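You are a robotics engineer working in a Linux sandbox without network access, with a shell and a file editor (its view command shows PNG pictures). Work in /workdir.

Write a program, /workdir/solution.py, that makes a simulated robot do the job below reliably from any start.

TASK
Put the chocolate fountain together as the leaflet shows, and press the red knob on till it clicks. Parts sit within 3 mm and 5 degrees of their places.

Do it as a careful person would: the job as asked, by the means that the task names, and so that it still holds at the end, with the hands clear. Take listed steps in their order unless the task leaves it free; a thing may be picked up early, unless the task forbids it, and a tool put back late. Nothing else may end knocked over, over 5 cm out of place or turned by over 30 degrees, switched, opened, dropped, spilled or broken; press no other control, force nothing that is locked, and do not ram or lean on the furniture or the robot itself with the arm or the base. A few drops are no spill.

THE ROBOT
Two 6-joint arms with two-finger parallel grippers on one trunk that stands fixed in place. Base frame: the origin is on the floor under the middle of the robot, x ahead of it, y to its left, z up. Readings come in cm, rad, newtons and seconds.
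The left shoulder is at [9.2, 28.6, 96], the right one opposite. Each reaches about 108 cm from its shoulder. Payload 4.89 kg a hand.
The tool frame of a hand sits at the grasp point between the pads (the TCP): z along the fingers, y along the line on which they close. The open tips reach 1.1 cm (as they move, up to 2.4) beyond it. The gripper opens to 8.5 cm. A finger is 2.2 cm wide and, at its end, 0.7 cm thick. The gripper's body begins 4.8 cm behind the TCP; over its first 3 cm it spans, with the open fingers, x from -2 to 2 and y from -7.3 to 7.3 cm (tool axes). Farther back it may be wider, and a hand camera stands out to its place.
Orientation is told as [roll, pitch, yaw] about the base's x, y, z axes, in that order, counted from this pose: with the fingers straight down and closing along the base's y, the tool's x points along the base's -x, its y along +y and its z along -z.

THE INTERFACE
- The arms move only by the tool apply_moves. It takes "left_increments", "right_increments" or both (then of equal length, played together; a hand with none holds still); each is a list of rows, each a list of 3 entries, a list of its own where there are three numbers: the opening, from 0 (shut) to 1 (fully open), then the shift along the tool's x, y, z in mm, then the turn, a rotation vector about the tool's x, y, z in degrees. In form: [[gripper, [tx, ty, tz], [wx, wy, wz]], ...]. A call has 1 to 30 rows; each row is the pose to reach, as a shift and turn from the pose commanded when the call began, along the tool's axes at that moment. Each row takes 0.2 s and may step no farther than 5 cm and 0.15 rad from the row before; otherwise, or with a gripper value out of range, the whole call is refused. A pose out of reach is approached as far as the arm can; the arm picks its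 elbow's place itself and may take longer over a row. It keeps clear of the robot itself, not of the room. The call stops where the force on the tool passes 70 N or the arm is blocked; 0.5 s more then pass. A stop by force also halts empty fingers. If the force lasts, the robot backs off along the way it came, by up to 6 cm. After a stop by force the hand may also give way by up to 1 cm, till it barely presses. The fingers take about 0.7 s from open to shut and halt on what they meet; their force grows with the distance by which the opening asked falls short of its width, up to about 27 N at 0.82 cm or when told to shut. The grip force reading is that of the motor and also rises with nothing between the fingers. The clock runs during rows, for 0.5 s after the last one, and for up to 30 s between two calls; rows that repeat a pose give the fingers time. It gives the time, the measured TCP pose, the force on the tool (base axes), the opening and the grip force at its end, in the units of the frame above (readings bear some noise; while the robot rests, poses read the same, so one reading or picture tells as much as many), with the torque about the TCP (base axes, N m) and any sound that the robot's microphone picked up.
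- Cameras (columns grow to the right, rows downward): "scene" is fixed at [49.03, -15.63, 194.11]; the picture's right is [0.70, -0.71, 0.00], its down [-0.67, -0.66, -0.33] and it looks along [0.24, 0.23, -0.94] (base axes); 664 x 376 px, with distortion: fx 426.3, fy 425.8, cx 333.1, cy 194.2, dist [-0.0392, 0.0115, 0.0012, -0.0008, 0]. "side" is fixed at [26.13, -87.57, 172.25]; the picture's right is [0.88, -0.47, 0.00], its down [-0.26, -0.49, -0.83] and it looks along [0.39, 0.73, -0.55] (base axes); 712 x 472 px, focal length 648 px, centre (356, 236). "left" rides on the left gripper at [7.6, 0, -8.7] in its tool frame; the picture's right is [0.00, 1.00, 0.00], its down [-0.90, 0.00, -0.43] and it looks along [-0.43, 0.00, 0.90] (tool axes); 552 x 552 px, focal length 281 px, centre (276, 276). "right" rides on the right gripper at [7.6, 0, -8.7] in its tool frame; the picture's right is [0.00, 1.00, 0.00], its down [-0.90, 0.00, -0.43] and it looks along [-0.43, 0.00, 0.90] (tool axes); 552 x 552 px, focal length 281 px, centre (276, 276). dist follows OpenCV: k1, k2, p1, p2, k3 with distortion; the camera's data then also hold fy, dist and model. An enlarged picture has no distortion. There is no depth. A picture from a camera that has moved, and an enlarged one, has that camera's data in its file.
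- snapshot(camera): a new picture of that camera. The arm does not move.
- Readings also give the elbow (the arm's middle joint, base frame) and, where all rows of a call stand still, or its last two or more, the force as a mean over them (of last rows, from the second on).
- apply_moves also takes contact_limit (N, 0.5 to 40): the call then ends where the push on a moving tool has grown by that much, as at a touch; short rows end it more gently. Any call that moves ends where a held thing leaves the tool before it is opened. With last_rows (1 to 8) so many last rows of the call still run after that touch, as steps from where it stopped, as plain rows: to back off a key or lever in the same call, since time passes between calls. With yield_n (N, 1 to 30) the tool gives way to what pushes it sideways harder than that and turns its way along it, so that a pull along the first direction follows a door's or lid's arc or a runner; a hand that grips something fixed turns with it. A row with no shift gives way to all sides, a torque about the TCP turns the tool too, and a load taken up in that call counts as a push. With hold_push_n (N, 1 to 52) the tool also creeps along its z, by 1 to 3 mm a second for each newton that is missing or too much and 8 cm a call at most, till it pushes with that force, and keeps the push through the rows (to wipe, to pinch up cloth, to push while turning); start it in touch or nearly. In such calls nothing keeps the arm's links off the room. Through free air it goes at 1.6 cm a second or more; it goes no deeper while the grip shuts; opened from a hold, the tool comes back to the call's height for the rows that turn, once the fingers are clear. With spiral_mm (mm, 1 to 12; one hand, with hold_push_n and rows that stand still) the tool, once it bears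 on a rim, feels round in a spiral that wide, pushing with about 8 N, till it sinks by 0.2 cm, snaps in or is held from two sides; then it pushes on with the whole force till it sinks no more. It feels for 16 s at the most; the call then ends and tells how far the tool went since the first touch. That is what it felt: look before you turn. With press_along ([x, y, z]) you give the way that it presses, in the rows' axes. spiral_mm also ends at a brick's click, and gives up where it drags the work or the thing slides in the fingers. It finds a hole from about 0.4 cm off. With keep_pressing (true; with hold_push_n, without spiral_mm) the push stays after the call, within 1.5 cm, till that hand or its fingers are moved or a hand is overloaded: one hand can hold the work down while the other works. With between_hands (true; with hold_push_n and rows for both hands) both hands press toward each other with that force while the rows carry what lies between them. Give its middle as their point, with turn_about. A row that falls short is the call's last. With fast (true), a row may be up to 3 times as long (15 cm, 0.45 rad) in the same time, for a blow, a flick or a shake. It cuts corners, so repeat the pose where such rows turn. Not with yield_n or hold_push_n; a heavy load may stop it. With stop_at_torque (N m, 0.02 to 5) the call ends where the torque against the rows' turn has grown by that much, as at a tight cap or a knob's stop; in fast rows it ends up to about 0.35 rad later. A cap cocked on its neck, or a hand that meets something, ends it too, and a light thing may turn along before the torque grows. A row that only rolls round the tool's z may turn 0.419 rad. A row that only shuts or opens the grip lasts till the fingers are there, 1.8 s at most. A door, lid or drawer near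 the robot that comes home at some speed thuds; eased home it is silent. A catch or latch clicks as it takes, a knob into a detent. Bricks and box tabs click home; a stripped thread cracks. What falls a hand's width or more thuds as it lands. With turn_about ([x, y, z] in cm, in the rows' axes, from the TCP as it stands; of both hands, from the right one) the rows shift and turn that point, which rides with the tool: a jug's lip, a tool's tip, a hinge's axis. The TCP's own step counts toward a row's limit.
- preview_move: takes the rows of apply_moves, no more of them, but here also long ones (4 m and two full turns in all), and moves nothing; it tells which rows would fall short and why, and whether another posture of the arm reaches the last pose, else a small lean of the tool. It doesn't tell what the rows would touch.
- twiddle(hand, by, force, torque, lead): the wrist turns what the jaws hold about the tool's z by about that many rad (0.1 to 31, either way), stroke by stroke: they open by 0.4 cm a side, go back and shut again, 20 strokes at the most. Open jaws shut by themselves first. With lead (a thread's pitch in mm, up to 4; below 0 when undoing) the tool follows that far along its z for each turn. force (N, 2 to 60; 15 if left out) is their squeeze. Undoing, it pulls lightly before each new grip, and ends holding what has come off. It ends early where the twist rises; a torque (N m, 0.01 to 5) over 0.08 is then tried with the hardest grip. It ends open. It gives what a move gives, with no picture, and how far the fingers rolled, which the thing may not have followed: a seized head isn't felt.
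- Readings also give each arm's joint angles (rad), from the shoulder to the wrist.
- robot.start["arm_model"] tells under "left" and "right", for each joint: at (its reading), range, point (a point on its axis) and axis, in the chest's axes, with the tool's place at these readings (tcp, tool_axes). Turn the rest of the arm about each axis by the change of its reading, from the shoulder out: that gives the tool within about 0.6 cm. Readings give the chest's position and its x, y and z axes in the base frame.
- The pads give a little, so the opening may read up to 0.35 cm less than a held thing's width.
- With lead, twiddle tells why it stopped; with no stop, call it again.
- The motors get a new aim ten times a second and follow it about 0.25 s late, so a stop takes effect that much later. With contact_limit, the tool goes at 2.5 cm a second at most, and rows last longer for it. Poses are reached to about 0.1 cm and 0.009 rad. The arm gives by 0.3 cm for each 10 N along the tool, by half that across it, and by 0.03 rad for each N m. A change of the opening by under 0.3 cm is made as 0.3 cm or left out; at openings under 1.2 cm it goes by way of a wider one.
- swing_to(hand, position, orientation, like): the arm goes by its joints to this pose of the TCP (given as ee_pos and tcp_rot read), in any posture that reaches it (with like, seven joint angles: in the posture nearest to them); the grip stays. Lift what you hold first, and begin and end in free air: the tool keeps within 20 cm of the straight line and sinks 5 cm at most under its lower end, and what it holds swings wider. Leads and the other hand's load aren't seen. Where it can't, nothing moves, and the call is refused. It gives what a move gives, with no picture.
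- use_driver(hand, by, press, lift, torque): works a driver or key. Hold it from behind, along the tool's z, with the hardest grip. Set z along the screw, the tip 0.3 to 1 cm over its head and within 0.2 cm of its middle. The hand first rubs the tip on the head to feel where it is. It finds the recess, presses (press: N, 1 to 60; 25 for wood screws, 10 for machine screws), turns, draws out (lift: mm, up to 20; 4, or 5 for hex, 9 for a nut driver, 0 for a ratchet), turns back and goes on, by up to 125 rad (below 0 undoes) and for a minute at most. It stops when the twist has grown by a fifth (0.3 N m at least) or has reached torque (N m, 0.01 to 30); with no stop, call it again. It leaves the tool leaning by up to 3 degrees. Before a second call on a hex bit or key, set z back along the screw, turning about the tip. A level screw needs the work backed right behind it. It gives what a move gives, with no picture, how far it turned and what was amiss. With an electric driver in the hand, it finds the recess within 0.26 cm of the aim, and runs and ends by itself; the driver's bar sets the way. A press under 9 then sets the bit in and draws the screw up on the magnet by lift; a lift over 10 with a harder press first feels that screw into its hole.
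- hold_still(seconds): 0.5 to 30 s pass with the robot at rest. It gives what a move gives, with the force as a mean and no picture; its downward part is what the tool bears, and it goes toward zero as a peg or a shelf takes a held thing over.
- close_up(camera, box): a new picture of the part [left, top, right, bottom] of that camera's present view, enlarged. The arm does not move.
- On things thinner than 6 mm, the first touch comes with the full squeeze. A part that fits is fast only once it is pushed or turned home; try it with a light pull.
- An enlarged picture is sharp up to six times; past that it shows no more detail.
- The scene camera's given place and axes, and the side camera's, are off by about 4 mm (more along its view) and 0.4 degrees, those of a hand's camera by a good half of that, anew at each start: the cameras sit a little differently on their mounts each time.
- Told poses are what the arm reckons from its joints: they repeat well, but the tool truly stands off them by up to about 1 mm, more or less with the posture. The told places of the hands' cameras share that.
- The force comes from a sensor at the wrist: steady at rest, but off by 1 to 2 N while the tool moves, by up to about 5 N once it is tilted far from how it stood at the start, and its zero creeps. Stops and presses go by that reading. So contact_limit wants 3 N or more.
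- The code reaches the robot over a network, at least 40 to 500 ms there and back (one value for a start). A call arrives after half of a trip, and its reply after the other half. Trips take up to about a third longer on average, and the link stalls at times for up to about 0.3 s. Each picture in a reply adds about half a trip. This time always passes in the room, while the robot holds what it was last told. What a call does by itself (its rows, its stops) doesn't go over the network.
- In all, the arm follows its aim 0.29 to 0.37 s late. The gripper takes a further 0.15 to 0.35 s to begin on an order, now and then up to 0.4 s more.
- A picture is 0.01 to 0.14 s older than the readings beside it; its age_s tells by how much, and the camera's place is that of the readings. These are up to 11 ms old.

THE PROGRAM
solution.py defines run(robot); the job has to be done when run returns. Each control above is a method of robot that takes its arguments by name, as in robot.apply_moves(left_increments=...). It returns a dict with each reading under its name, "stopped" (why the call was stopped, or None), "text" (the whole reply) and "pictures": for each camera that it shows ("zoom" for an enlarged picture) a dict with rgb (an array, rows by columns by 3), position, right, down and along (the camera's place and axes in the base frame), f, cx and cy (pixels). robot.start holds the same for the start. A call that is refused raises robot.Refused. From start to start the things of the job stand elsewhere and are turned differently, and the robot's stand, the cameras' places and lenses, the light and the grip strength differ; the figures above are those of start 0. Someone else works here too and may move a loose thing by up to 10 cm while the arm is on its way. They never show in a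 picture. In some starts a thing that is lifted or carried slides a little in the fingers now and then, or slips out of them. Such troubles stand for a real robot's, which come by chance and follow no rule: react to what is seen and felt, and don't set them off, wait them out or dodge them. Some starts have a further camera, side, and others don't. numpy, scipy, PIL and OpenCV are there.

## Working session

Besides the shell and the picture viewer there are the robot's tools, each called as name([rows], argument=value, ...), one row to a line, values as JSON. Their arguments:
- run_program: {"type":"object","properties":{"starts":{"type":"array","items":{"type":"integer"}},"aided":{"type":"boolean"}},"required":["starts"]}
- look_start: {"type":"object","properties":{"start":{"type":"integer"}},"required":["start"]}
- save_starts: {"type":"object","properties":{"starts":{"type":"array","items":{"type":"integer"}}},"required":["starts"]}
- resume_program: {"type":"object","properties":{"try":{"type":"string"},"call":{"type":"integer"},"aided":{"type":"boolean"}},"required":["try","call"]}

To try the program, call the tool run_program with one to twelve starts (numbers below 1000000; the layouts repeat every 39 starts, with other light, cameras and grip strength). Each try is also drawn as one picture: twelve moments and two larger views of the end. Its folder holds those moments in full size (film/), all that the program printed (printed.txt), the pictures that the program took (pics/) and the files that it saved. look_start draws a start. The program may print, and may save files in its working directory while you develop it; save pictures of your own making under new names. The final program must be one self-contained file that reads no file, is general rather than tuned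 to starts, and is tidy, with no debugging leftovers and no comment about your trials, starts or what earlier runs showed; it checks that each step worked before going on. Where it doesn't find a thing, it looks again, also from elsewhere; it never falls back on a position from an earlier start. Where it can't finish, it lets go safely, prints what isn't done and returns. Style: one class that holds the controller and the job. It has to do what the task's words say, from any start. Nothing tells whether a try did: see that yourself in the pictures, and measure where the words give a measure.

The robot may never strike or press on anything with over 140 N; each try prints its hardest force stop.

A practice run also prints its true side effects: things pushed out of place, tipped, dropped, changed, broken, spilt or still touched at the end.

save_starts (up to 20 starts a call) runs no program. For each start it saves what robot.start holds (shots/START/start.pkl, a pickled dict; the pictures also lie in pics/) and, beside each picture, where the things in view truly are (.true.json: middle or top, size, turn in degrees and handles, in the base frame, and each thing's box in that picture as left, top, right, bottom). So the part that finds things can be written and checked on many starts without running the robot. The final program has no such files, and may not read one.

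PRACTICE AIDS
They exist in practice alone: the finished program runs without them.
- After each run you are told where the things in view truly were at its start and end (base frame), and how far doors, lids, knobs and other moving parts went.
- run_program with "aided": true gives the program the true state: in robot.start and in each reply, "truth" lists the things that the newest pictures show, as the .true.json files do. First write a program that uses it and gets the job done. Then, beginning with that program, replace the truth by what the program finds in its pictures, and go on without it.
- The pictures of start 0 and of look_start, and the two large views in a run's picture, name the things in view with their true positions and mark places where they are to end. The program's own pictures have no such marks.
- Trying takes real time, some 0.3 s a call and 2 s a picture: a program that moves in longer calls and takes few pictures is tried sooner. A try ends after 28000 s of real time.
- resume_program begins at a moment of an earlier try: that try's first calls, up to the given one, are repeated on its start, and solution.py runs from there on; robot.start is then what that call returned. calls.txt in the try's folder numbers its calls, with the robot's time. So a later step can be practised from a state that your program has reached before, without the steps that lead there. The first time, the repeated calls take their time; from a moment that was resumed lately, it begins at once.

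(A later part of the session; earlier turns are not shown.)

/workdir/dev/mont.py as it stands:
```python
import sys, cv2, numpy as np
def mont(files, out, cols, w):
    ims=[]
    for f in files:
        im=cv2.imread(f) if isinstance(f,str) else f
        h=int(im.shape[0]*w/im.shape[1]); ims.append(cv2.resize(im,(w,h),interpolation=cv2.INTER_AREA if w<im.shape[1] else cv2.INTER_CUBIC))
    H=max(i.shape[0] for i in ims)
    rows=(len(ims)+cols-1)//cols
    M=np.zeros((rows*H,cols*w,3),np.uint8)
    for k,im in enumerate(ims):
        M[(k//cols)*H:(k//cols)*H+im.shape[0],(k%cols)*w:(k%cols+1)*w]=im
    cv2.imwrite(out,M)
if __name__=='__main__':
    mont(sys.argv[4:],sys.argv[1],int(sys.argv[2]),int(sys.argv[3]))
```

```bash
cd /workdir && for s in 1 2; do echo "#### $s"; cut -c1-170 runs/015_start$s/log.txt | grep -v "in tool" | head -150; done
```

```text
#### 1
  survey [76.25 12.75 91.4 ] bas [-0.6 -0.4 -0. ] bas [-0.8 -0.5 -0. ] aug [-0.9 -0.6  0. ] tow [-0.7 -0.4 -0. ] lar [-1.2 -0.3 -0. ] med [-1.  -0.3 -0. ] sma [-1.2 -0.4 
== [6] t7 take basin
  ways 134 [(7.3, 'left', 60, 0, 0.0), (7.3, 'left', -120, 0, 0.0)]
  calibrate(7) #1 basin m0.88 s0.94 foot [80.57 40.42 91.69] lean 0.2 err [-0.44  0.42  0.31] ttilt 0
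  calibrate(7) #2 basin m0.95 s0.95 foot [81.11 40.51 91.7 ] lean 0.3 err [0.11 0.52 0.32] ttilt 0
  calibrate(7) #3 basin m0.89 s0.97 foot [80.55 40.31 91.54] lean 0.2 err [-0.45  0.31  0.16] ttilt 0
  calibrate(7) #4 basin m0.91 s0.94 foot [80.57 39.83 91.78] lean 0.2 err [-0.43 -0.18  0.4 ] ttilt 0
  calibrate(7) #5 basin m0.97 s0.94 foot [80.71 39.89 91.92] lean 0.2 err [-0.29 -0.11  0.54] ttilt 0
  solve_mount spread 0.072 [80.97 40.04 91.46] err [-0.03  0.04  0.08] ttilt 0
  mount left [ 7.25 -0.22 -8.41] [-4.28  0.    9.04]
  ways 130 [(7.8, 'left', 15, 0, 0.0), (7.8, 'left', 30, 0, 0.0)]
  examine(1) #6 basin m0.93 s0.92 foot [80.96 40.05 91.48] lean 0.0 err [-0.04  0.05  0.1 ] ttilt 0
   [19] left n14 d69.7 pos [80.97 40.06 93.95] F [ 0.3 -0.1  0.8] gap 7.71  
  examine(1) #7 basin m0.86 s0.51 foot [80.96 40.05 91.49] lean 0.1 err [-0.04  0.06  0.11] ttilt 0
  settle 0 [-0.01 -0.    0.06] [-0.29  2.   -3.2 ]
== [22] t81 fit basin left
  check_grip(1) #8 basin m0.84 s0.50 foot [ 79.23   1.19 102.35] lean 0.4 err [0.03 0.08 0.07] ttilt 0
  check_target(1) #9 base m0.89 s0.68 foot [75.48 13.13 91.43] lean 0.0 err [0.28 0.12 0.03] ttilt 0
   [27] left n9 d44.2 pos [ 75.48  13.11 100.6 ] F [ 0.6  0.  -0.6] gap 5.56  
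  check_grip(1) #10 basin m0.81 s0.48 foot [75.48 13.13 98.12] lean 0.2 err [-0.02  0.03  0.04] ttilt 0
  settle 0 [-0.   -0.   -0.09] [3.12 0.42 3.22]
   [29] left n11 d10.4 pos [75.48 13.11 99.56] F [ 0.7 -0.6 -1.2] gap 5.56  
   [30] left n1 d1.0 pos [75.48 13.12 99.4 ] F [-0.2  0.  -1.2] gap 5.56  
   [31] left n9 d6.4 pos [75.48 13.08 99.16] F [-0.6  0.1  1.8] gap 5.56 stopped in row 8 (left hand): the force on the tool changed  
  check_grip(1) #11 basin m0.82 s0.40 foot [75.48 13.1  96.69] lean 0.1 err [-0.02  0.    0.1 ] ttilt 0
  seated(1) #12 basin m0.91 s0.78 foot [75.5  13.13 96.67] lean 0.0 err [-0.    0.03  0.09] ttilt 0
  seated(2) #13 basin m0.92 s0.77 foot [75.5  13.13 96.67] lean 0.0 err [-0.    0.03  0.09] ttilt 0
== [35] t104 take auger
  ways 46 [(9.5, 'left', -30, -45, 0.0), (9.5, 'left', -15, -45, 0.0)]
  examine(12) #14 auger m0.75 s1.00 foot [86.9  26.61 91.51] lean 0.4 err [-0.05  0.1   0.1 ] ttilt 0
   [38] left n14 d69.1 pos [ 86.28  27.04 106.28] F [ 1.2 -0.6  0.3] gap 3.28  
  examine(1) #15 auger m0.79 s1.00 foot [86.9  26.64 91.51] lean 0.3 err [-0.06  0.13  0.11] ttilt 0
  settle 2 [-0.   -0.02 -0.06] [-0.67 -1.85  1.81]
== [43] t121 fit auger left
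  check_grip(1) #16 auger m0.74 s0.90 foot [ 75.47  13.17 102.41] lean 0.2 err [-0.04  0.1   0.11] ttilt 1
  check_target(1) #17 base m0.75 s0.63 foot [75.39 13.09 91.46] lean 0.0 err [0.19 0.09 0.06] ttilt 0
   [48] left n5 d20.6 pos [ 74.44  13.31 115.34] F [ 2.  -0.6  0.8] gap 1.25  
  check_grip(1) #18 auger m0.78 s0.90 foot [ 75.4   13.04 100.6 ] lean 0.2 err [-0.12  0.07  0.2 ] ttilt 1
  settle 3 [ 0.04 -0.04  0.05] [-5.21  1.42  0.1 ]
   [53] left n10 d9.0 pos [ 74.39  13.27 114.3 ] F [ 1.5 -0.8  1.1] gap 1.25  
   [54] left n6 d15.5 pos [ 74.42  13.25 112.73] F [ 1.3 -0.7  0.5] gap 1.25  
   [55] left n9 d6.8 pos [ 74.4   13.26 112.47] F [ 1.5 -0.6  1.5] gap 1.25 stopped in row 7 (left hand): the force on the tool changed  
  check_grip(1) #19 auger m0.70 s0.90 foot [75.38 13.11 97.72] lean 0.3 err [-0.03  0.07  0.12] ttilt 1
  seated(1) #20 auger m0.70 s1.00 foot [75.42 13.11 97.68] lean 0.5 err [-0.01  0.1   0.08] ttilt 0
  seated(13) #21 auger m0.72 s0.98 foot [75.5  13.08 97.63] lean 0.7 err [0.1  0.08 0.03] ttilt 0
== [59] t146 take tower
  ways 100 [(8.0, 'left', -45, -45, 0.0), (8.0, 'left', -60, -45, 0.0)]
  examine(1) #22 tower m0.75 s1.00 foot [65.94 25.08 91.42] lean 0.2 err [-0.07  0.1   0.02] ttilt 0
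   [62] left n14 d69.7 pos [ 65.27  25.72 103.98] F [0.5 0.7 0.3] gap 5.6  
  examine(1) #23 tower m0.69 s1.00 foot [65.98 25.09 91.41] lean 0.2 err [-0.04  0.11  0.01] ttilt 0
  settle 1 [-0.04  0.   -0.03] [-1.35  3.18  5.76]
== [66] t161 fit tower left
  check_grip(1) #24 tower m0.68 s0.95 foot [ 67.35  25.06 115.89] lean 0.5 err [-0.02  0.1  -0.01] ttilt 1
  check_target(1) #25 basin m0.85 s0.62 foot [75.5  13.05 96.56] lean 0.0 err [ 0.   -0.05 -0.02] ttilt 0
   [71] left n12 d55.3 pos [ 74.74  13.24 122.7 ] F [ 1.6 -0.6 -0.2] gap 3.51  
  check_grip(1) #26 tower m0.66 s0.95 foot [ 75.56  13.04 110.1 ] lean 0.2 err [-0.05  0.06 -0.  ] ttilt 0
  settle 2 [-0.02  0.01  0.02] [ 2.23  0.84 -7.59]
   [75] left n10 d9.3 pos [ 74.75  13.25 121.72] F [ 1.3 -0.7  0.1] gap 3.51  
   [76] left n20 d95.5 pos [ 74.61  13.3  112.16] F [ 1.3 -0.3  0. ] gap 3.51  
  check_grip(1) #27 tower m0.64 s0.94 foot [75.47 13.17 99.56] lean 0.3 err [-0.07  0.05 -0.04] ttilt 0
  settle 3 [-0.01 -0.12 -0.04] [-7.02  0.25 -4.08]
   [81] left n10 d9.9 pos [ 74.76  13.25 111.19] F [ 1.6 -0.8  0.1] gap 3.51  
   [82] left n5 d12.7 pos [ 74.73  13.26 109.92] F [ 1.4 -0.5  0.1] gap 3.51  
   [83] left n9 d7.0 pos [ 74.7   13.27 109.63] F [ 2.4 -0.5  1.8] gap 3.51 stopped in row 8 (left hand): the force on the tool changed  
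  check_grip(1) #28 tower m0.60 s0.82 foot [75.48 13.18 97.02] lean 0.4 err [-0.11  0.04  0.02] ttilt 1
  check_grip(50) #29 tower m0.60 s0.82 foot [75.48 13.18 97.02] lean 0.4 err [-0.11  0.04  0.02] ttilt 1
  seated(1) #30 tower m0.64 s0.85 foot [75.34 13.24 97.02] lean 0.3 err [-0.13  0.12  0.02] ttilt 0
  seated(3) #31 tower m0.75 s0.86 foot [75.49 13.18 97.  ] lean 0.1 err [-0.02  0.09  0.  ] ttilt 0
== [87] t200 take large tier
  ways 24 [(6.5, 'right', -120, 55, 0.0), (6.4, 'right', -135, 55, 0.0)]
  calibrate(7) #32 large tier m0.94 s1.00 foot [ 83.43 -15.65  91.45] lean 0.2 err [-0.08  0.35  0.05] ttilt 0
  calibrate(7) #33 large tier m0.94 s1.00 foot [ 83.17 -16.    91.41] lean 0.2 err [-0.32 -0.01  0.01] ttilt 0
  calibrate(7) #34 large tier m0.94 s1.00 foot [ 83.46 -15.65  91.37] lean 0.3 err [-0.04  0.34 -0.03] ttilt 0
  calibrate(7) #35 large tier m0.91 s1.00 foot [ 83.82 -15.8   91.5 ] lean 0.2 err [0.32 0.2  0.1 ] ttilt 0
** [97] truth moved lid [123.0, 45.0, 103.1] 0 -> [126.0, -20.0, 94.4] 0
  calibrate(7) #36 large tier m0.94 s0.97 foot [ 83.87 -16.02  91.52] lean 0.2 err [ 0.37 -0.01  0.12] ttilt 0
  solve_mount spread 0.019 [ 83.54 -15.99  91.44] err [0.04 0.01 0.04] ttilt 0
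  mount right [ 7.42 -0.32 -8.71] [-4.3  -0.03  9.03]
  ways 24 [(7.0, 'right', -120, 55, 0.0), (6.9, 'right', -135, 55, 0.0)]
  examine(1) #37 large tier m0.92 s0.98 foot [ 83.57 -16.    91.47] lean 0.1 err [ 0.07 -0.    0.07] ttilt 0
   [101] right n14 d69.8 pos [ 83.16 -16.77  95.4 ] F [-0.3  2.5 -3.3] gap 7.13  
  examine(1) #38 large tier m0.95 s0.83 foot [ 83.57 -16.02  91.48] lean 0.1 err [ 0.07 -0.02  0.08] ttilt 0
  settle 1 [ 0.02 -0.05  0.02] [ 1.56 -0.    4.06]
== [105] t241 fit large tier right
  check_grip(1) #39 large tier m0.86 s0.78 foot [ 75.43   9.12 115.75] lean 0.2 err [0.02 0.02 0.05] ttilt 0
  check_target(1) #40 tower m0.83 s0.81 foot [75.66 13.15 97.04] lean 0.2 err [0.14 0.05 0.04] ttilt 0
   [110] right n25 d124.7 pos [ 75.48  12.49 107.19] F [-1.   2.6 -3.4] gap 5.04  
  check_grip(1) #41 large tier m0.77 s0.37 foot [ 75.67  13.26 103.29] lean 0.8 err [0.07 0.04 0.09] ttilt 1
  settle 3 [ 0.05 -0.03 -0.  ] [-0.97 -0.96  4.34]
   [115] right n10 d9.5 pos [ 75.44  12.5  106.16] F [-1.1  2.4 -3.5] gap 5.04  
   [116] right n7 d20.6 pos [ 75.41  12.53 104.18] F [-1.1  2.3 -2.8] gap 5.04  
   [117] right n10 d7.8 pos [ 75.43  12.49 103.82] F [-0.3  2.9 -1.7] gap 5.04 stopped in row 9 (right hand): the force on the tool changed 
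  check_grip(1) #42 large tier m0.65 s0.31 foot [75.61 13.22 99.82] lean 2.9 err [-0.02 -0.05  0.02] ttilt 0
  check_grip(50) #43 large tier m0.57 s0.29 foot [75.64 13.28 99.73] lean 4.1 err [ 0.   -0.02 -0.07] ttilt 0
  seated(1) #44 large tier m0.68 s0.52 foot [75.63 13.15 99.69] lean 4.2 err [-0.01 -0.15 -0.12] ttilt 0
  seated(2) #45 large tier m0.86 s0.36 foot [75.65 13.19 99.85] lean 0.2 err [ 0.04 -0.01  0.05] ttilt 0
== [121] t274 take medium tier
  ways 42 [(7.4, 'right', -120, 55, 0.0), (7.3, 'right', -60, 55, 0.0)]
  examine(1) #46 medium tier m0.93 s1.00 foot [70.09 -2.   91.47] lean 0.2 err [ 0.08 -0.    0.07] ttilt 0
   [124] right n14 d68.9 pos [69.6  -2.66 95.4 ] F [-1.1  2.4 -3.6] gap 6.76  
  examine(1) #47 medium tier m0.96 s0.87 foot [70.05 -1.98 91.48] lean 0.1 err [0.04 0.02 0.08] ttilt 0
  settle 0 [ 0.03 -0.03  0.04] [-3.01 -2.69 -1.67]
== [127] t287 fit medium tier right
  check_grip(1) #48 medium tier m0.91 s0.79 foot [ 75.68   9.03 115.79] lean 0.2 err [0.08 0.03 0.09] ttilt 0
  check_target(1) #49 tower m0.84 s0.54 foot [75.64 13.13 97.14] lean 0.1 err [0.13 0.02 0.14] ttilt 0
   [132] right n20 d95.5 pos [ 75.41  12.3  110.22] F [-0.9  2.5 -2.9] gap 4.68  
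  check_grip(1) #50 medium tier m0.89 s0.56 foot [ 75.61  13.1  106.25] lean 0.5 err [0.02 0.   0.05] ttilt 1
  settle 3 [0.   0.04 0.02] [-0.5   0.93  0.85]
   [137] right n10 d9.3 pos [ 75.4   12.3  109.08] F [-1.1  2.6 -3.6] gap 4.68  
   [138] right n7 d18.2 pos [ 75.41  12.3  107.32] F [-1.1  3.  -3.3] gap 4.68  
   [139] right n10 d7.6 pos [ 75.44  12.3  106.86] F [-0.5  3.  -2.1] gap 4.68 stopped in row 10 (right hand): the force on the tool change 
  check_grip(1) #51 medium tier m0.35 s0.14 foot [ 76.05  13.42 103.04] lean 0.7 err [0.43 0.32 0.24] ttilt 0
  check_grip(50) #52 medium tier m0.51 s0.07 foot [ 76.12  13.28 102.29] lean 8.7 err [ 0.6   0.39 -0.53] ttilt 0
!! [140] Setback in check_grip: the medium tier isn't in the fingers as it should be 
== [140] t313 recover
   [142] right n26 d129.5 pos [ 75.4   12.29 119.83] F [-1.4  3.1 -3.7] gap 4.68  
  survey [77.03 13.33 91.4 ] bas [ 0.4 -0.   0.1] sma [-0.4  0.2 -0. ] cro [-0.3  0.4 -0. ] kno [ 0.1  0.1 -0. ]
== [146] t330 fit medium tier right
  check_grip(1) #53 medium tier m0.91 s0.79 foot [ 75.58   9.08 115.98] lean 0.2 err [ 0.07 -0.02  0.08] ttilt 0
  check_target(1) #54 tower m0.85 s0.55 foot [75.62 13.11 97.17] lean 0.1 err [0.1  0.01 0.17] ttilt 0
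   [151] right n20 d96.0 pos [ 75.36  12.37 110.29] F [-0.9  2.8 -3.5] gap 4.68  
  check_grip(1) #55 medium tier m0.84 s0.57 foot [ 75.58  13.16 106.29] lean 0.0 err [0.08 0.06 0.09] ttilt 0
  settle 3 [-0.03  0.02 -0.04] [-1.39  0.83  0.04]
   [156] right n10 d9.9 pos [ 75.44  12.35 109.13] F [-1.2  2.7 -2.7] gap 4.68  
   [157] right n7 d18.1 pos [ 75.44  12.34 107.38] F [-0.9  2.5 -3.3] gap 4.68  
   [158] right n10 d7.7 pos [ 75.43  12.38 106.87] F [-0.4  2.6 -2.2] gap 4.68 stopped in row 10 (right hand): the force on the tool change 
  check_grip(1) #56 medium tier m0.58 s0.32 foot [ 75.63  13.14 102.64] lean 2.0 err [ 0.01 -0.01 -0.16] ttilt 0
  check_grip(50) #57 medium tier m0.80 s0.20 foot [ 75.73  13.07 102.78] lean 2.5 err [ 0.09  0.02 -0.02] ttilt 0
  seated(1) #58 medium tier m0.89 s0.43 foot [ 75.66  13.17 102.84] lean 0.2 err [0.06 0.07 0.04] ttilt 0
  seated(2) #59 medium tier m0.88 s0.42 foot [ 75.66  13.17 102.84] lean 0.1 err [0.06 0.07 0.04] ttilt 0
== [162] t370 take small tier
  ways 24 [(7.7, 'right', -120, 50, 0.0), (7.5, 'right', -105, 50, 0.0)]
  examine(1) #60 small tier m0.95 s1.00 foot [84.86 -1.59 91.46] lean 0.1 err [0.06 0.01 0.06] ttilt 0
   [165] right n14 d69.8 pos [84.45 -2.31 95.59] F [-0.7  1.8 -3.1] gap 6.36  
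  examine(1) #61 small tier m0.93 s0.98 foot [84.86 -1.6  91.51] lean 0.1 err [ 0.05 -0.    0.11] ttilt 0
  settle 0 [-0.01 -0.    0.  ] [-1.51 -3.81  4.54]
== [168] t385 fit small tier right
  check_grip(1) #62 small tier m0.94 s0.86 foot [ 83.69   5.18 115.92] lean 0.5 err [ 0.07 -0.02  0.12] ttilt 0
  check_target(1) #63 tower m0.68 s0.50 foot [75.64 13.09 97.12] lean 0.1 err [ 0.13 -0.    0.12] ttilt 0
   [173] right n14 d66.3 pos [ 75.4   12.33 113.22] F [-0.5  2.1 -2.5] gap 4.28  
  check_grip(1) #64 small tier m0.92 s0.86 foot [ 75.61  13.15 109.14] lean 0.4 err [0.01 0.04 0.04] ttilt 1
  settle 3 [ 0.03 -0.03  0.01] [ 3.2   2.29 -3.95]
   [178] right n10 d9.4 pos [ 75.42  12.3  112.25] F [-0.5  2.3 -2.5] gap 4.28  
   [179] right n7 d21.0 pos [ 75.42  12.32 110.17] F [-0.4  2.4 -2.8] gap 4.28  
   [180] right n9 d7.2 pos [ 75.4   12.32 109.76] F [-0.7  2.7 -1.8] gap 4.28 stopped in row 9 (right hand): the force on the tool changed 
  check_grip(1) #65 small tier m0.76 s0.29 foot [ 75.63  13.13 105.7 ] lean 0.2 err [0.03 0.03 0.1 ] ttilt 0
  seated(1) #66 small tier m0.95 s0.45 foot [ 75.63  13.14 105.67] lean 0.2 err [0.02 0.04 0.07] ttilt 0
  seated(2) #67 small tier m0.94 s0.45 foot [ 75.63  13.14 105.67] lean 0.3 err [0.02 0.04 0.07] ttilt 0
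== [184] t411 take crown cup
  ways 118 [(8.4, 'left', 105, 42, 0.0), (8.4, 'left', 90, 42, 0.0)]
#### 2
  survey [68.5 -1.5 91.4] bas [ 1.3  0.5 -0. ] bas [ 0.9  0.6 -0. ] aug [ 0.9  0.5 -0. ] tow [0.9 0.5 0. ] lar [ 1.1  0.6 -0. ] med [ 1.1  0.5 -0. ] sma [ 1.1  0.6 -0. ] 
== [6] t7 take basin
  ways 181 [(7.3, 'left', 120, 0, 0.0), (7.3, 'left', -60, 0, 0.0)]
  calibrate(7) #1 basin m0.89 s0.96 foot [70.63 26.7  91.15] lean 0.2 err [ 0.14 -0.21 -0.23] ttilt 0
  calibrate(7) #2 basin m0.93 s0.94 foot [70.33 26.67 91.23] lean 0.2 err [-0.17 -0.23 -0.15] ttilt 0
  calibrate(7) #3 basin m0.90 s0.96 foot [70.76 26.67 91.23] lean 0.1 err [ 0.26 -0.23 -0.15] ttilt 0
  calibrate(7) #4 basin m0.92 s0.94 foot [70.68 26.89 91.12] lean 0.3 err [ 0.18 -0.02 -0.26] ttilt 0
  calibrate(7) #5 basin m0.90 s0.94 foot [70.76 26.87 91.2 ] lean 0.1 err [ 0.26 -0.03 -0.18] ttilt 0
  solve_mount spread 0.034 [70.49 26.91 91.47] err [-0.01  0.01  0.09] ttilt 0
  mount left [ 7.6   0.17 -8.96] [-4.29  0.01  9.03]
  ways 185 [(7.8, 'left', 120, 0, 0.0), (7.8, 'left', -60, 0, 0.0)]
  examine(1) #6 basin m0.94 s0.92 foot [70.48 26.87 91.45] lean 0.2 err [-0.02 -0.04  0.07] ttilt 0
   [19] left n14 d69.9 pos [70.52 26.89 93.98] F [-0.3 -0.6  1.2] gap 7.72  
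  examine(1) #7 basin m0.86 s0.51 foot [70.5  26.9  91.48] lean 0.2 err [ 0.   -0.01  0.1 ] ttilt 0
  settle 0 [-0.01  0.    0.02] [0.17 1.18 0.4 ]
== [22] t72 fit basin left
  check_grip(1) #8 basin m0.75 s0.53 foot [ 65.5  -14.01 102.53] lean 0.3 err [0.01 0.08 0.05] ttilt 0
  check_grip(50) #9 basin m0.78 s0.52 foot [ 65.5  -14.01 102.53] lean 0.4 err [0.01 0.08 0.05] ttilt 0
  check_target(1) #10 base m0.76 s0.70 foot [65.53 -1.9  91.39] lean 0.0 err [ 0.33  0.1  -0.01] ttilt 0
   [28] left n9 d44.2 pos [ 65.56  -1.95 100.56] F [ 0.1  0.2 -1.4] gap 5.56  
  check_grip(1) #11 basin m0.77 s0.50 foot [65.58 -1.95 98.05] lean 0.3 err [-0.02  0.06  0.07] ttilt 0
  check_grip(50) #12 basin m0.79 s0.50 foot [65.57 -1.95 98.05] lean 0.0 err [-0.03  0.05  0.07] ttilt 0
  settle 3 [0.09 0.05 0.01] [-4.6  -1.26 -0.59]
   [33] left n10 d9.4 pos [65.49 -1.96 99.55] F [-0.1  0.4 -0.9] gap 5.56  
   [34] left n1 d1.0 pos [65.51 -1.98 99.47] F [-0.5  0.3 -0.7] gap 5.56  
   [35] left n10 d7.2 pos [65.47 -1.97 99.21] F [-0.4  1.   0.2] gap 5.56 stopped in row 8 (left hand): the force on the tool changed  
  check_grip(1) #13 basin m0.79 s0.44 foot [65.48 -1.95 96.7 ] lean 0.2 err [-0.02  0.04  0.12] ttilt 0
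  seated(1) #14 basin m0.93 s0.81 foot [65.47 -1.96 96.68] lean 0.2 err [-0.03  0.03  0.1 ] ttilt 0
  seated(2) #15 basin m0.92 s0.82 foot [65.47 -1.96 96.68] lean 0.2 err [-0.03  0.03  0.1 ] ttilt 0
== [39] t110 take auger
  ways 86 [(9.5, 'left', 0, -45, 0.0), (9.5, 'left', -15, -45, 0.0)]
  examine(12) #16 auger m0.70 s1.00 foot [76.86 11.51 91.55] lean 0.2 err [-0.11  0.01  0.15] ttilt 0
   [42] left n14 d67.5 pos [ 76.02  11.51 106.21] F [-1.1  0.1  0.8] gap 3.28  
  examine(1) #17 auger m0.70 s1.00 foot [76.83 11.55 91.5 ] lean 0.3 err [-0.14  0.03  0.1 ] ttilt 0
  settle 0 [-0.04  0.01  0.02] [-2.25 -2.56 -4.22]
== [45] t124 fit auger left
  check_grip(1) #18 auger m0.67 s0.91 foot [ 61.53   6.13 102.4 ] lean 0.1 err [-0.06  0.11  0.1 ] ttilt 0
  check_target(1) #19 base m0.47 s0.80 foot [65.36 -1.85 91.46] lean 0.0 err [0.16 0.14 0.06] ttilt 0
!! [48] Setback in check_target: the fountain isn't where it was 
== [48] t129 recover
  survey [67.55 -2.07 91.4 ] bas [ 0.3  0.1 -0. ] tow [-0.  -0.1  0. ] lar [ 0.2  0.  -0. ] med [ 0.2 -0.1 -0. ] sma [ 0.1 -0.  -0. ] cro [ 0.3  0.  -0. ] kno [ 0.  -0.2 
== [53] t137 fit auger left
  check_grip(1) #20 auger m0.65 s0.91 foot [ 61.71   6.2  102.57] lean 0.1 err [-0.1   0.    0.07] ttilt 1
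  check_grip(50) #21 auger m0.66 s0.91 foot [ 61.7    6.2  102.57] lean 0.1 err [-0.1   0.01  0.07] ttilt 1
  check_target(1) #22 base m0.61 s0.79 foot [65.52 -2.09 91.23] lean 0.0 err [ 0.32 -0.09 -0.17] ttilt 0
   [58] left n5 d20.4 pos [ 64.74  -1.63 114.98] F [-1.7  0.4  0.6] gap 1.24  
  check_grip(1) #23 auger m0.67 s0.91 foot [ 65.54  -2.08 100.32] lean 0.3 err [-0.03  0.    0.12] ttilt 1
  settle 0 [-0.02 -0.   -0.09] [-2.05 -3.91 -0.18]
   [60] left n11 d10.4 pos [ 64.72  -1.62 114.73] F [-1.3  0.6  0.7] gap 1.24 stopped in row 7 (left hand): the force on the tool changed  
  check_grip(1) #24 auger m0.68 s0.91 foot [ 65.51  -2.05 100.34] lean 0.2 err [-0.06  0.03  0.14] ttilt 1
  settle 3 [-0.02  0.01 -0.06] [ 4.54  0.49 -2.61]
   [66] left n11 d10.1 pos [ 64.6   -1.56 113.91] F [-2.2  1.4  1.5] gap 1.24  
   [67] left n5 d14.8 pos [ 64.65  -1.57 112.43] F [-1.8  3.   2.4] gap 1.24  
   [68] left n9 d7.0 pos [ 64.61  -1.52 112.38] F [-1.6  1.8  1.9] gap 1.24 stopped in row 6 (left hand): the force on the tool changed  
  check_grip(1) #25 auger m0.62 s0.91 foot [65.4  -1.94 97.7 ] lean 0.4 err [-0.06  0.02  0.1 ] ttilt 0
  check_grip(50) #26 auger m0.27 s0.70 foot [59.46  0.89 98.94] lean 29.2 err [-2.8   0.9   0.35] ttilt 0
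  seated(1) #27 auger m0.68 s1.00 foot [65.42 -1.95 97.66] lean 0.4 err [-0.03  0.02  0.06] ttilt 0
  seated(13) #28 auger m0.66 s1.00 foot [65.61 -2.06 97.51] lean 0.9 err [ 0.22 -0.12 -0.09] ttilt 0
== [72] t182 take tower
  ways 63 [(7.9, 'left', -45, -45, 0.0), (7.9, 'left', -60, -45, 0.0)]
  examine(1) #29 tower m0.65 s1.00 foot [79.88 -1.03 91.4 ] lean 0.3 err [-0.09  0.07 -0.  ] ttilt 0
   [75] left n14 d69.8 pos [ 79.3   -0.39 104.01] F [-1.6  0.6  0.8] gap 5.56  
  examine(1) #30 tower m0.58 s1.00 foot [79.93 -1.1  91.42] lean 0.3 err [-0.07  0.04  0.02] ttilt 0
  settle 0 [ 0.04 -0.05  0.  ] [-3.28 -2.28 -0.56]
== [78] t199 fit tower left
  check_grip(1) #31 tower m0.55 s0.97 foot [ 57.44   5.84 115.69] lean 0.3 err [-0.05  0.11 -0.01] ttilt 0
  check_grip(50) #32 tower m0.57 s0.97 foot [ 57.45   5.83 115.69] lean 0.3 err [-0.05  0.1  -0.01] ttilt 0
  check_target(1) #33 basin m0.81 s0.67 foot [65.45 -1.92 96.55] lean 0.2 err [-0.05  0.08 -0.03] ttilt 0
   [83] left n12 d55.3 pos [ 64.81  -1.29 122.71] F [-1.7  0.   0.6] gap 3.6  
  check_grip(1) #34 tower m0.58 s0.97 foot [ 65.5   -1.93 110.12] lean 0.3 err [-0.03  0.08  0.02] ttilt 0
  check_grip(50) #35 tower m0.63 s0.97 foot [ 65.51  -1.94 110.1 ] lean 0.2 err [-0.02  0.07 -0.  ] ttilt 0
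  settle 3 [-0.03  0.08 -0.08] [1.47 3.74 3.49]
   [88] left n11 d10.3 pos [ 64.79  -1.32 121.66] F [-1.7  0.4  0.4] gap 3.6  
   [89] left n19 d94.9 pos [ 64.76  -1.28 112.13] F [-2.3  0.2 -0.2] gap 3.6  
  check_grip(1) #36 tower m0.55 s0.95 foot [65.33 -1.95 99.52] lean 0.4 err [-0.04  0.08  0.02] ttilt 0
  check_grip(50) #37 tower m0.55 s0.95 foot [65.33 -1.95 99.52] lean 0.4 err [-0.04  0.08  0.02] ttilt 0
  settle 1 [ 0.    0.02 -0.02] [0.54 1.78 2.09]
   [92] left n10 d9.7 pos [ 64.85  -1.33 111.16] F [-1.8  0.4  0.1] gap 3.6  
   [93] left n5 d12.5 pos [ 64.85  -1.34 109.91] F [-2.1  0.4  0.1] gap 3.6  
   [94] left n9 d7.0 pos [ 64.82  -1.28 109.61] F [-1.6  0.8  1.4] gap 3.6 stopped in row 8 (left hand): the force on the tool changed  
  check_grip(1) #38 tower m0.50 s0.84 foot [65.47 -1.91 97.  ] lean 0.2 err [-0.03  0.1   0.  ] ttilt 0
  check_grip(50) #39 tower m0.54 s0.83 foot [65.31 -1.7  96.94] lean 2.2 err [-0.03  0.1  -0.07] ttilt 0
  seated(1) #40 tower m0.71 s0.85 foot [65.46 -1.86 97.04] lean 0.1 err [-0.04  0.14  0.04] ttilt 0
  seated(3) #41 tower m0.70 s0.85 foot [65.47 -1.87 97.04] lean 0.2 err [-0.05  0.15  0.04] ttilt 0
== [98] t254 take large tier
  ways 30 [(6.7, 'right', -75, 55, 0.0), (6.6, 'right', -75, 60, 0.0)]
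  calibrate(7) #42 large tier m0.92 s1.00 foot [ 72.56 -30.31  91.2 ] lean 0.4 err [-0.23 -0.1  -0.2 ] ttilt 0
  calibrate(7) #43 large tier m0.92 s1.00 foot [ 72.8  -30.4   91.21] lean 0.2 err [ 0.   -0.19 -0.19] ttilt 0
  calibrate(7) #44 large tier m0.95 s1.00 foot [ 72.57 -30.3   91.16] lean 0.3 err [-0.22 -0.09 -0.24] ttilt 0
  calibrate(7) #45 large tier m0.86 s1.00 foot [ 72.56 -29.96  91.26] lean 0.4 err [-0.23  0.24 -0.14] ttilt 0
** [108] truth moved lid [113.0, 30.0, 103.1] 0 -> [116.0, -35.0, 94.4] 0
  calibrate(7) #46 large tier m0.92 s0.98 foot [ 72.72 -29.88  91.47] lean 0.1 err [-0.08  0.32  0.07] ttilt 0
  solve_mount spread 0.019 [ 72.76 -30.16  91.38] err [-0.04  0.04 -0.02] ttilt 0
  mount right [ 7.42  0.03 -8.84] [-4.32  0.03  9.02]
  ways 30 [(7.2, 'right', -75, 55, 0.0), (7.1, 'right', -75, 60, 0.0)]
  examine(1) #47 large tier m0.92 s0.97 foot [ 72.77 -30.19  91.38] lean 0.1 err [-0.03  0.01 -0.02] ttilt 0
   [112] right n15 d70.2 pos [ 72.92 -30.89  95.28] F [-2.3 -1.6 -0.7] gap 7.12  
  examine(1) #48 large tier m0.98 s0.83 foot [ 72.76 -30.19  91.39] lean 0.1 err [-0.04  0.01 -0.01] ttilt 0
  settle 0 [ 0.05 -0.04  0.04] [ 1.76 -1.66 -3.72]
== [115] t296 fit large tier right
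  check_grip(1) #49 large tier m0.85 s0.77 foot [ 65.49  -5.85 115.78] lean 0.3 err [-0.    0.04  0.08] ttilt 0
  check_target(1) #50 tower m0.83 s0.73 foot [65.51 -1.96 97.05] lean 0.1 err [0.   0.04 0.05] ttilt 0
   [120] right n25 d124.6 pos [ 65.94  -2.57 107.23] F [-1.8 -1.5 -1.1] gap 5.03  
  check_grip(1) #51 large tier m0.72 s0.38 foot [ 65.57  -1.98 103.31] lean 0.9 err [-0.03  0.04  0.01] ttilt 0
  check_grip(50) #52 large tier m0.74 s0.39 foot [ 65.58  -2.   103.32] lean 1.2 err [-0.03  0.04  0.02] ttilt 0
  settle 3 [ 0.05  0.03 -0.03] [3.42 4.46 1.92]
   [125] right n10 d9.8 pos [ 65.83  -2.64 106.2 ] F [-2.2 -1.5 -1.1] gap 5.03  
   [126] right n7 d21.0 pos [ 65.83  -2.63 104.09] F [-2.2 -1.5 -1.4] gap 5.03  
   [127] right n9 d6.9 pos [ 65.82  -2.62 103.71] F [-1.6 -0.9 -0.2] gap 5.03 stopped in row 9 (right hand): the force on the tool changed 
  check_grip(1) #53 large tier m0.51 s0.30 foot [65.59 -1.91 99.51] lean 2.7 err [ 0.07  0.03 -0.29] ttilt 1
  check_grip(50) #54 large tier m0.71 s0.21 foot [65.63 -2.49 99.32] lean 10.1 err [ 0.04 -0.24 -0.5 ] ttilt 1
!! [128] Setback in fit: the large tier didn't go all the way down 
== [128] t326 recover
   [130] right n30 d149.3 pos [ 65.79  -2.64 118.64] F [-2.3 -1.1 -1.4] gap 5.03  
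   [131] right n3 d15.0 pos [ 65.86  -2.63 120.14] F [-2.2 -1.  -1.6] gap 5.03  
  survey [67.55 -2.07 91.4 ] bas [ 0.4  0.  -0.1] med [ 0.2 -0.1 -0. ] sma [ 0.1 -0.  -0. ] cro [ 0.3  0.  -0. ] kno [ 0.  -0.2 -0. ]
== [135] t345 fit large tier right
  check_grip(1) #55 large tier m0.40 s0.77 foot [ 61.83  -5.76 115.84] lean 2.3 err [-0.03  0.04 -0.16] ttilt 15
  check_grip(50) #56 large tier m0.86 s0.78 foot [ 61.99  -5.45 116.06] lean 15.5 err [-0.05  0.03  0.01] ttilt 15
  check_target(1) #57 tower m0.69 s0.83 foot [65.42 -1.94 97.  ] lean 0.1 err [-0.08  0.07  0.  ] ttilt 0
   [140] right n25 d124.3 pos [ 65.2   -2.34 107.5 ] F [-2.8 -0.5 -0.8] gap 5.0  
  check_grip(1) #58 large tier m0.67 s0.39 foot [ 65.44  -1.91 103.25] lean 0.5 err [-0.07  0.08 -0.05] ttilt 0
  check_grip(50) #59 large tier m0.71 s0.35 foot [ 65.36  -2.56 103.03] lean 11.2 err [-0.13 -0.27 -0.3 ] ttilt 0
Traceback (most recent call last):
  File "solution.py", line 1472, in run
    try: (EXPERIMENT(b) if 'EXPERIMENT' in globals() else b.build())
                                                          ~~~~~~~^^
  File "solution.py", line 1434, in g
    try: out=f(self,*a,**k)
             ~^^^^^^^^^^^^^
  File "solution.py", line 1368, in build
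    self.fit(hand, name)
    ~~~~~~~~^^^^^^^^^^^^
  File "solution.py", line 1434, in g
    try: out=f(self,*a,**k)
             ~^^^^^^^^^^^^^
  File "solution.py", line 1305, in fit
    self.enter(hand, yaw, gate)
    ~~~~~~~~~~^^^^^^^^^^^^^^^^^
  File "solution.py", line 1434, in g
    try: out=f(self,*a,**k)
             ~^^^^^^^^^^^^^
  File "solution.py", line 1277, in enter
    self.settle(hand, self.aim(hand, yaw, gate + 0.4), 0.035, to_world(self.held[hand][1], step["bore"] * UP))
    ~~~~~~~~~~~^^^^^^^^^^^^^^^^^^^^^^^^^^^^^^^^^^^^^^^^^^^^^^^^^^^^^^^^^^^^^^^^^^^^^^^^^^^^^^^^^^^^^^^^^^^^^^^
  File "solution.py", line 1434, in g
    try: out=f(self,*a,**k)
             ~^^^^^^^^^^^^^
  File "solution.py", line 845, in settle
    self.follow(hand, [shifted(goal, rise * UP) for rise in (0.6, 0.6, 0.3, 0)])
```

View /workdir/start0/pics/000_scene.png

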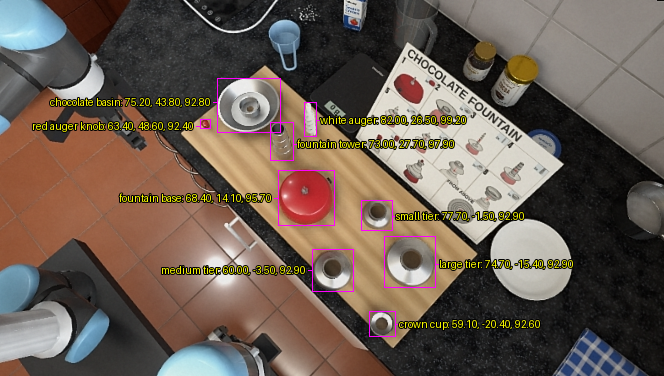

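```bash
cd /workdir && python3 dev/mont.py /tmp/m.png 3 520 runs/015_start1/ov/{041,042,051}.jpg runs/015_start2/ov/{053,058,019}.jpg
```

```text
(no output)
```

View /tmp/m.png

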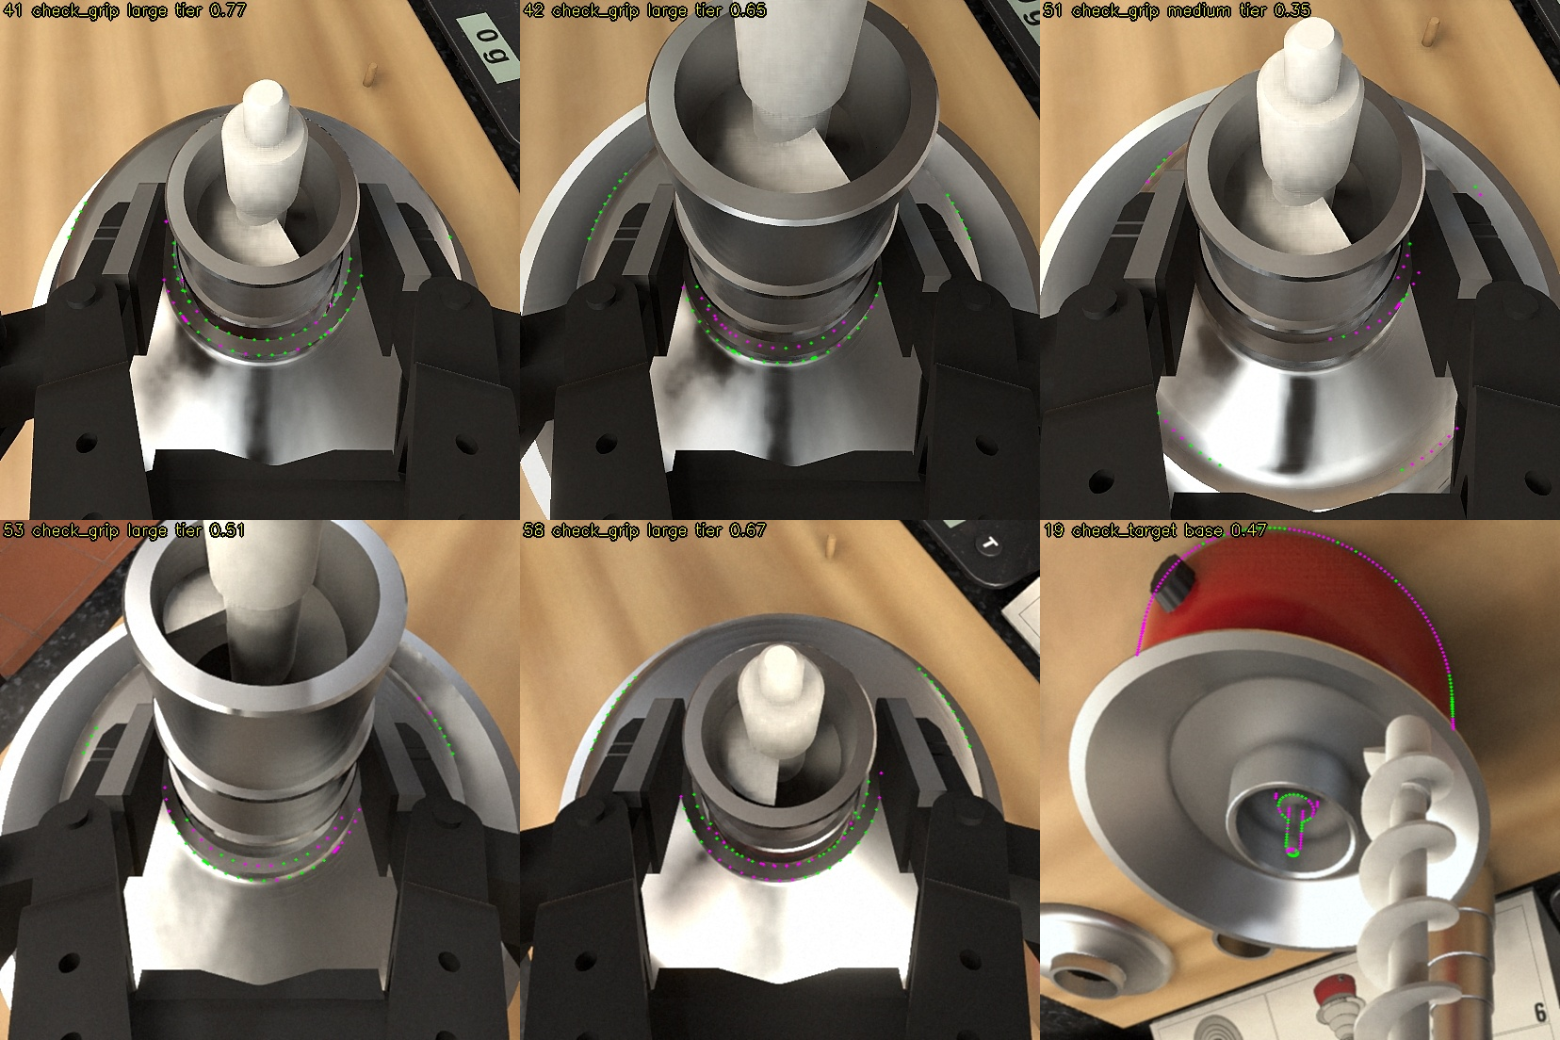

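```bash
cd /workdir && tail -n 32 runs/015_start1/log.txt | grep -v "in tool" | cut -c1-150; echo; grep -nE "#(13|14|15|16|8[3-9]) " runs/015_start6/log.txt | cut -c1-150; python3 dev/mont.py /tmp/m.png 3 520 runs/015_start1/ov/{078,079,080}.jpg runs/015_start6/ov/{086,014,015}.jpg
```

```text
  check_target(1) #80 auger m0.43 s0.63 foot [75.17 13.02 97.58] lean 0.7 err [-0.23  0.02 -0.02] ttilt 0
!! [216] Setback in check_target: the fountain isn't where it was 
== [216] t483 recover
Traceback (most recent call last):
  File "solution.py", line 1472, in run
    try: (EXPERIMENT(b) if 'EXPERIMENT' in globals() else b.build())
                                                          ~~~~~~~^^
  File "solution.py", line 1434, in g
    try: out=f(self,*a,**k)
             ~^^^^^^^^^^^^^
  File "solution.py", line 1365, in build
    self.recover()
    ~~~~~~~~~~~~^^
  File "solution.py", line 1434, in g
    try: out=f(self,*a,**k)
             ~^^^^^^^^^^^^^
  File "solution.py", line 1354, in recover
    self.survey()
    ~~~~~~~~~~~^^
  File "solution.py", line 1434, in g
    try: out=f(self,*a,**k)
             ~^^^^^^^^^^^^^
  File "solution.py", line 1027, in survey
    found = self.search(loose, views)
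  File "solution.py", line 1037, in search
    likely = share_out(found)
  File "solution.py", line 606, in share_out
    pairs = zip(*linear_sum_assignment(scores, maximize=True))
                 ~~~~~~~~~~~~~~~~~~~~~^^^^^^^^^^^^^^^^^^^^^^^
ValueError: expected a matrix (2-D array), got a 1 array
end ['base', 'basin', 'auger', 'tower', 'large tier', 'medium tier', 'small tier', 'crown cup'] False 221 t 495.0 cpu 108

30:  seated(2) #13 basin m0.94 s0.78 foot [53.53  0.39 96.75] lean 0.2 err [ 0.03 -0.01  0.17] ttilt 0
33:  examine(12) #14 auger m0.19 s1.00 foot [70.64 10.43 91.38] lean 0.2 err [-1.38 -1.06 -0.02] ttilt 0
34:  any_way(152) #15 auger m0.23 s1.00 foot [ 70.96  11.36 107.04] lean 177.7 err [-0.98  0.17  0.04] ttilt 0
40:  examine(12) #16 auger m0.78 s1.00 foot [71.88 11.44 91.56] lean 0.4 err [-0.07 -0.05  0.16] ttilt 0
218:  examine(1) #83 knob m0.97 s1.00 foot [49.5  29.47 91.45] lean 0.4 err [ 0.01 -0.04  0.05] ttilt 0
220:  examine(1) #84 knob m0.97 s1.00 foot [49.54 29.49 91.47] lean 0.3 err [ 0.04 -0.01  0.07] ttilt 0
223:  check_grip(1) #85 knob m0.89 s0.85 foot [ 57.77  -3.68 115.59] lean 0.6 err [-0.02  0.03  0.09] ttilt 1
225:  check_target(1) #86 auger m0.40 s0.65 foot [53.44  0.51 97.57] lean 0.4 err [-0.13  0.07 -0.03] ttilt 0
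```

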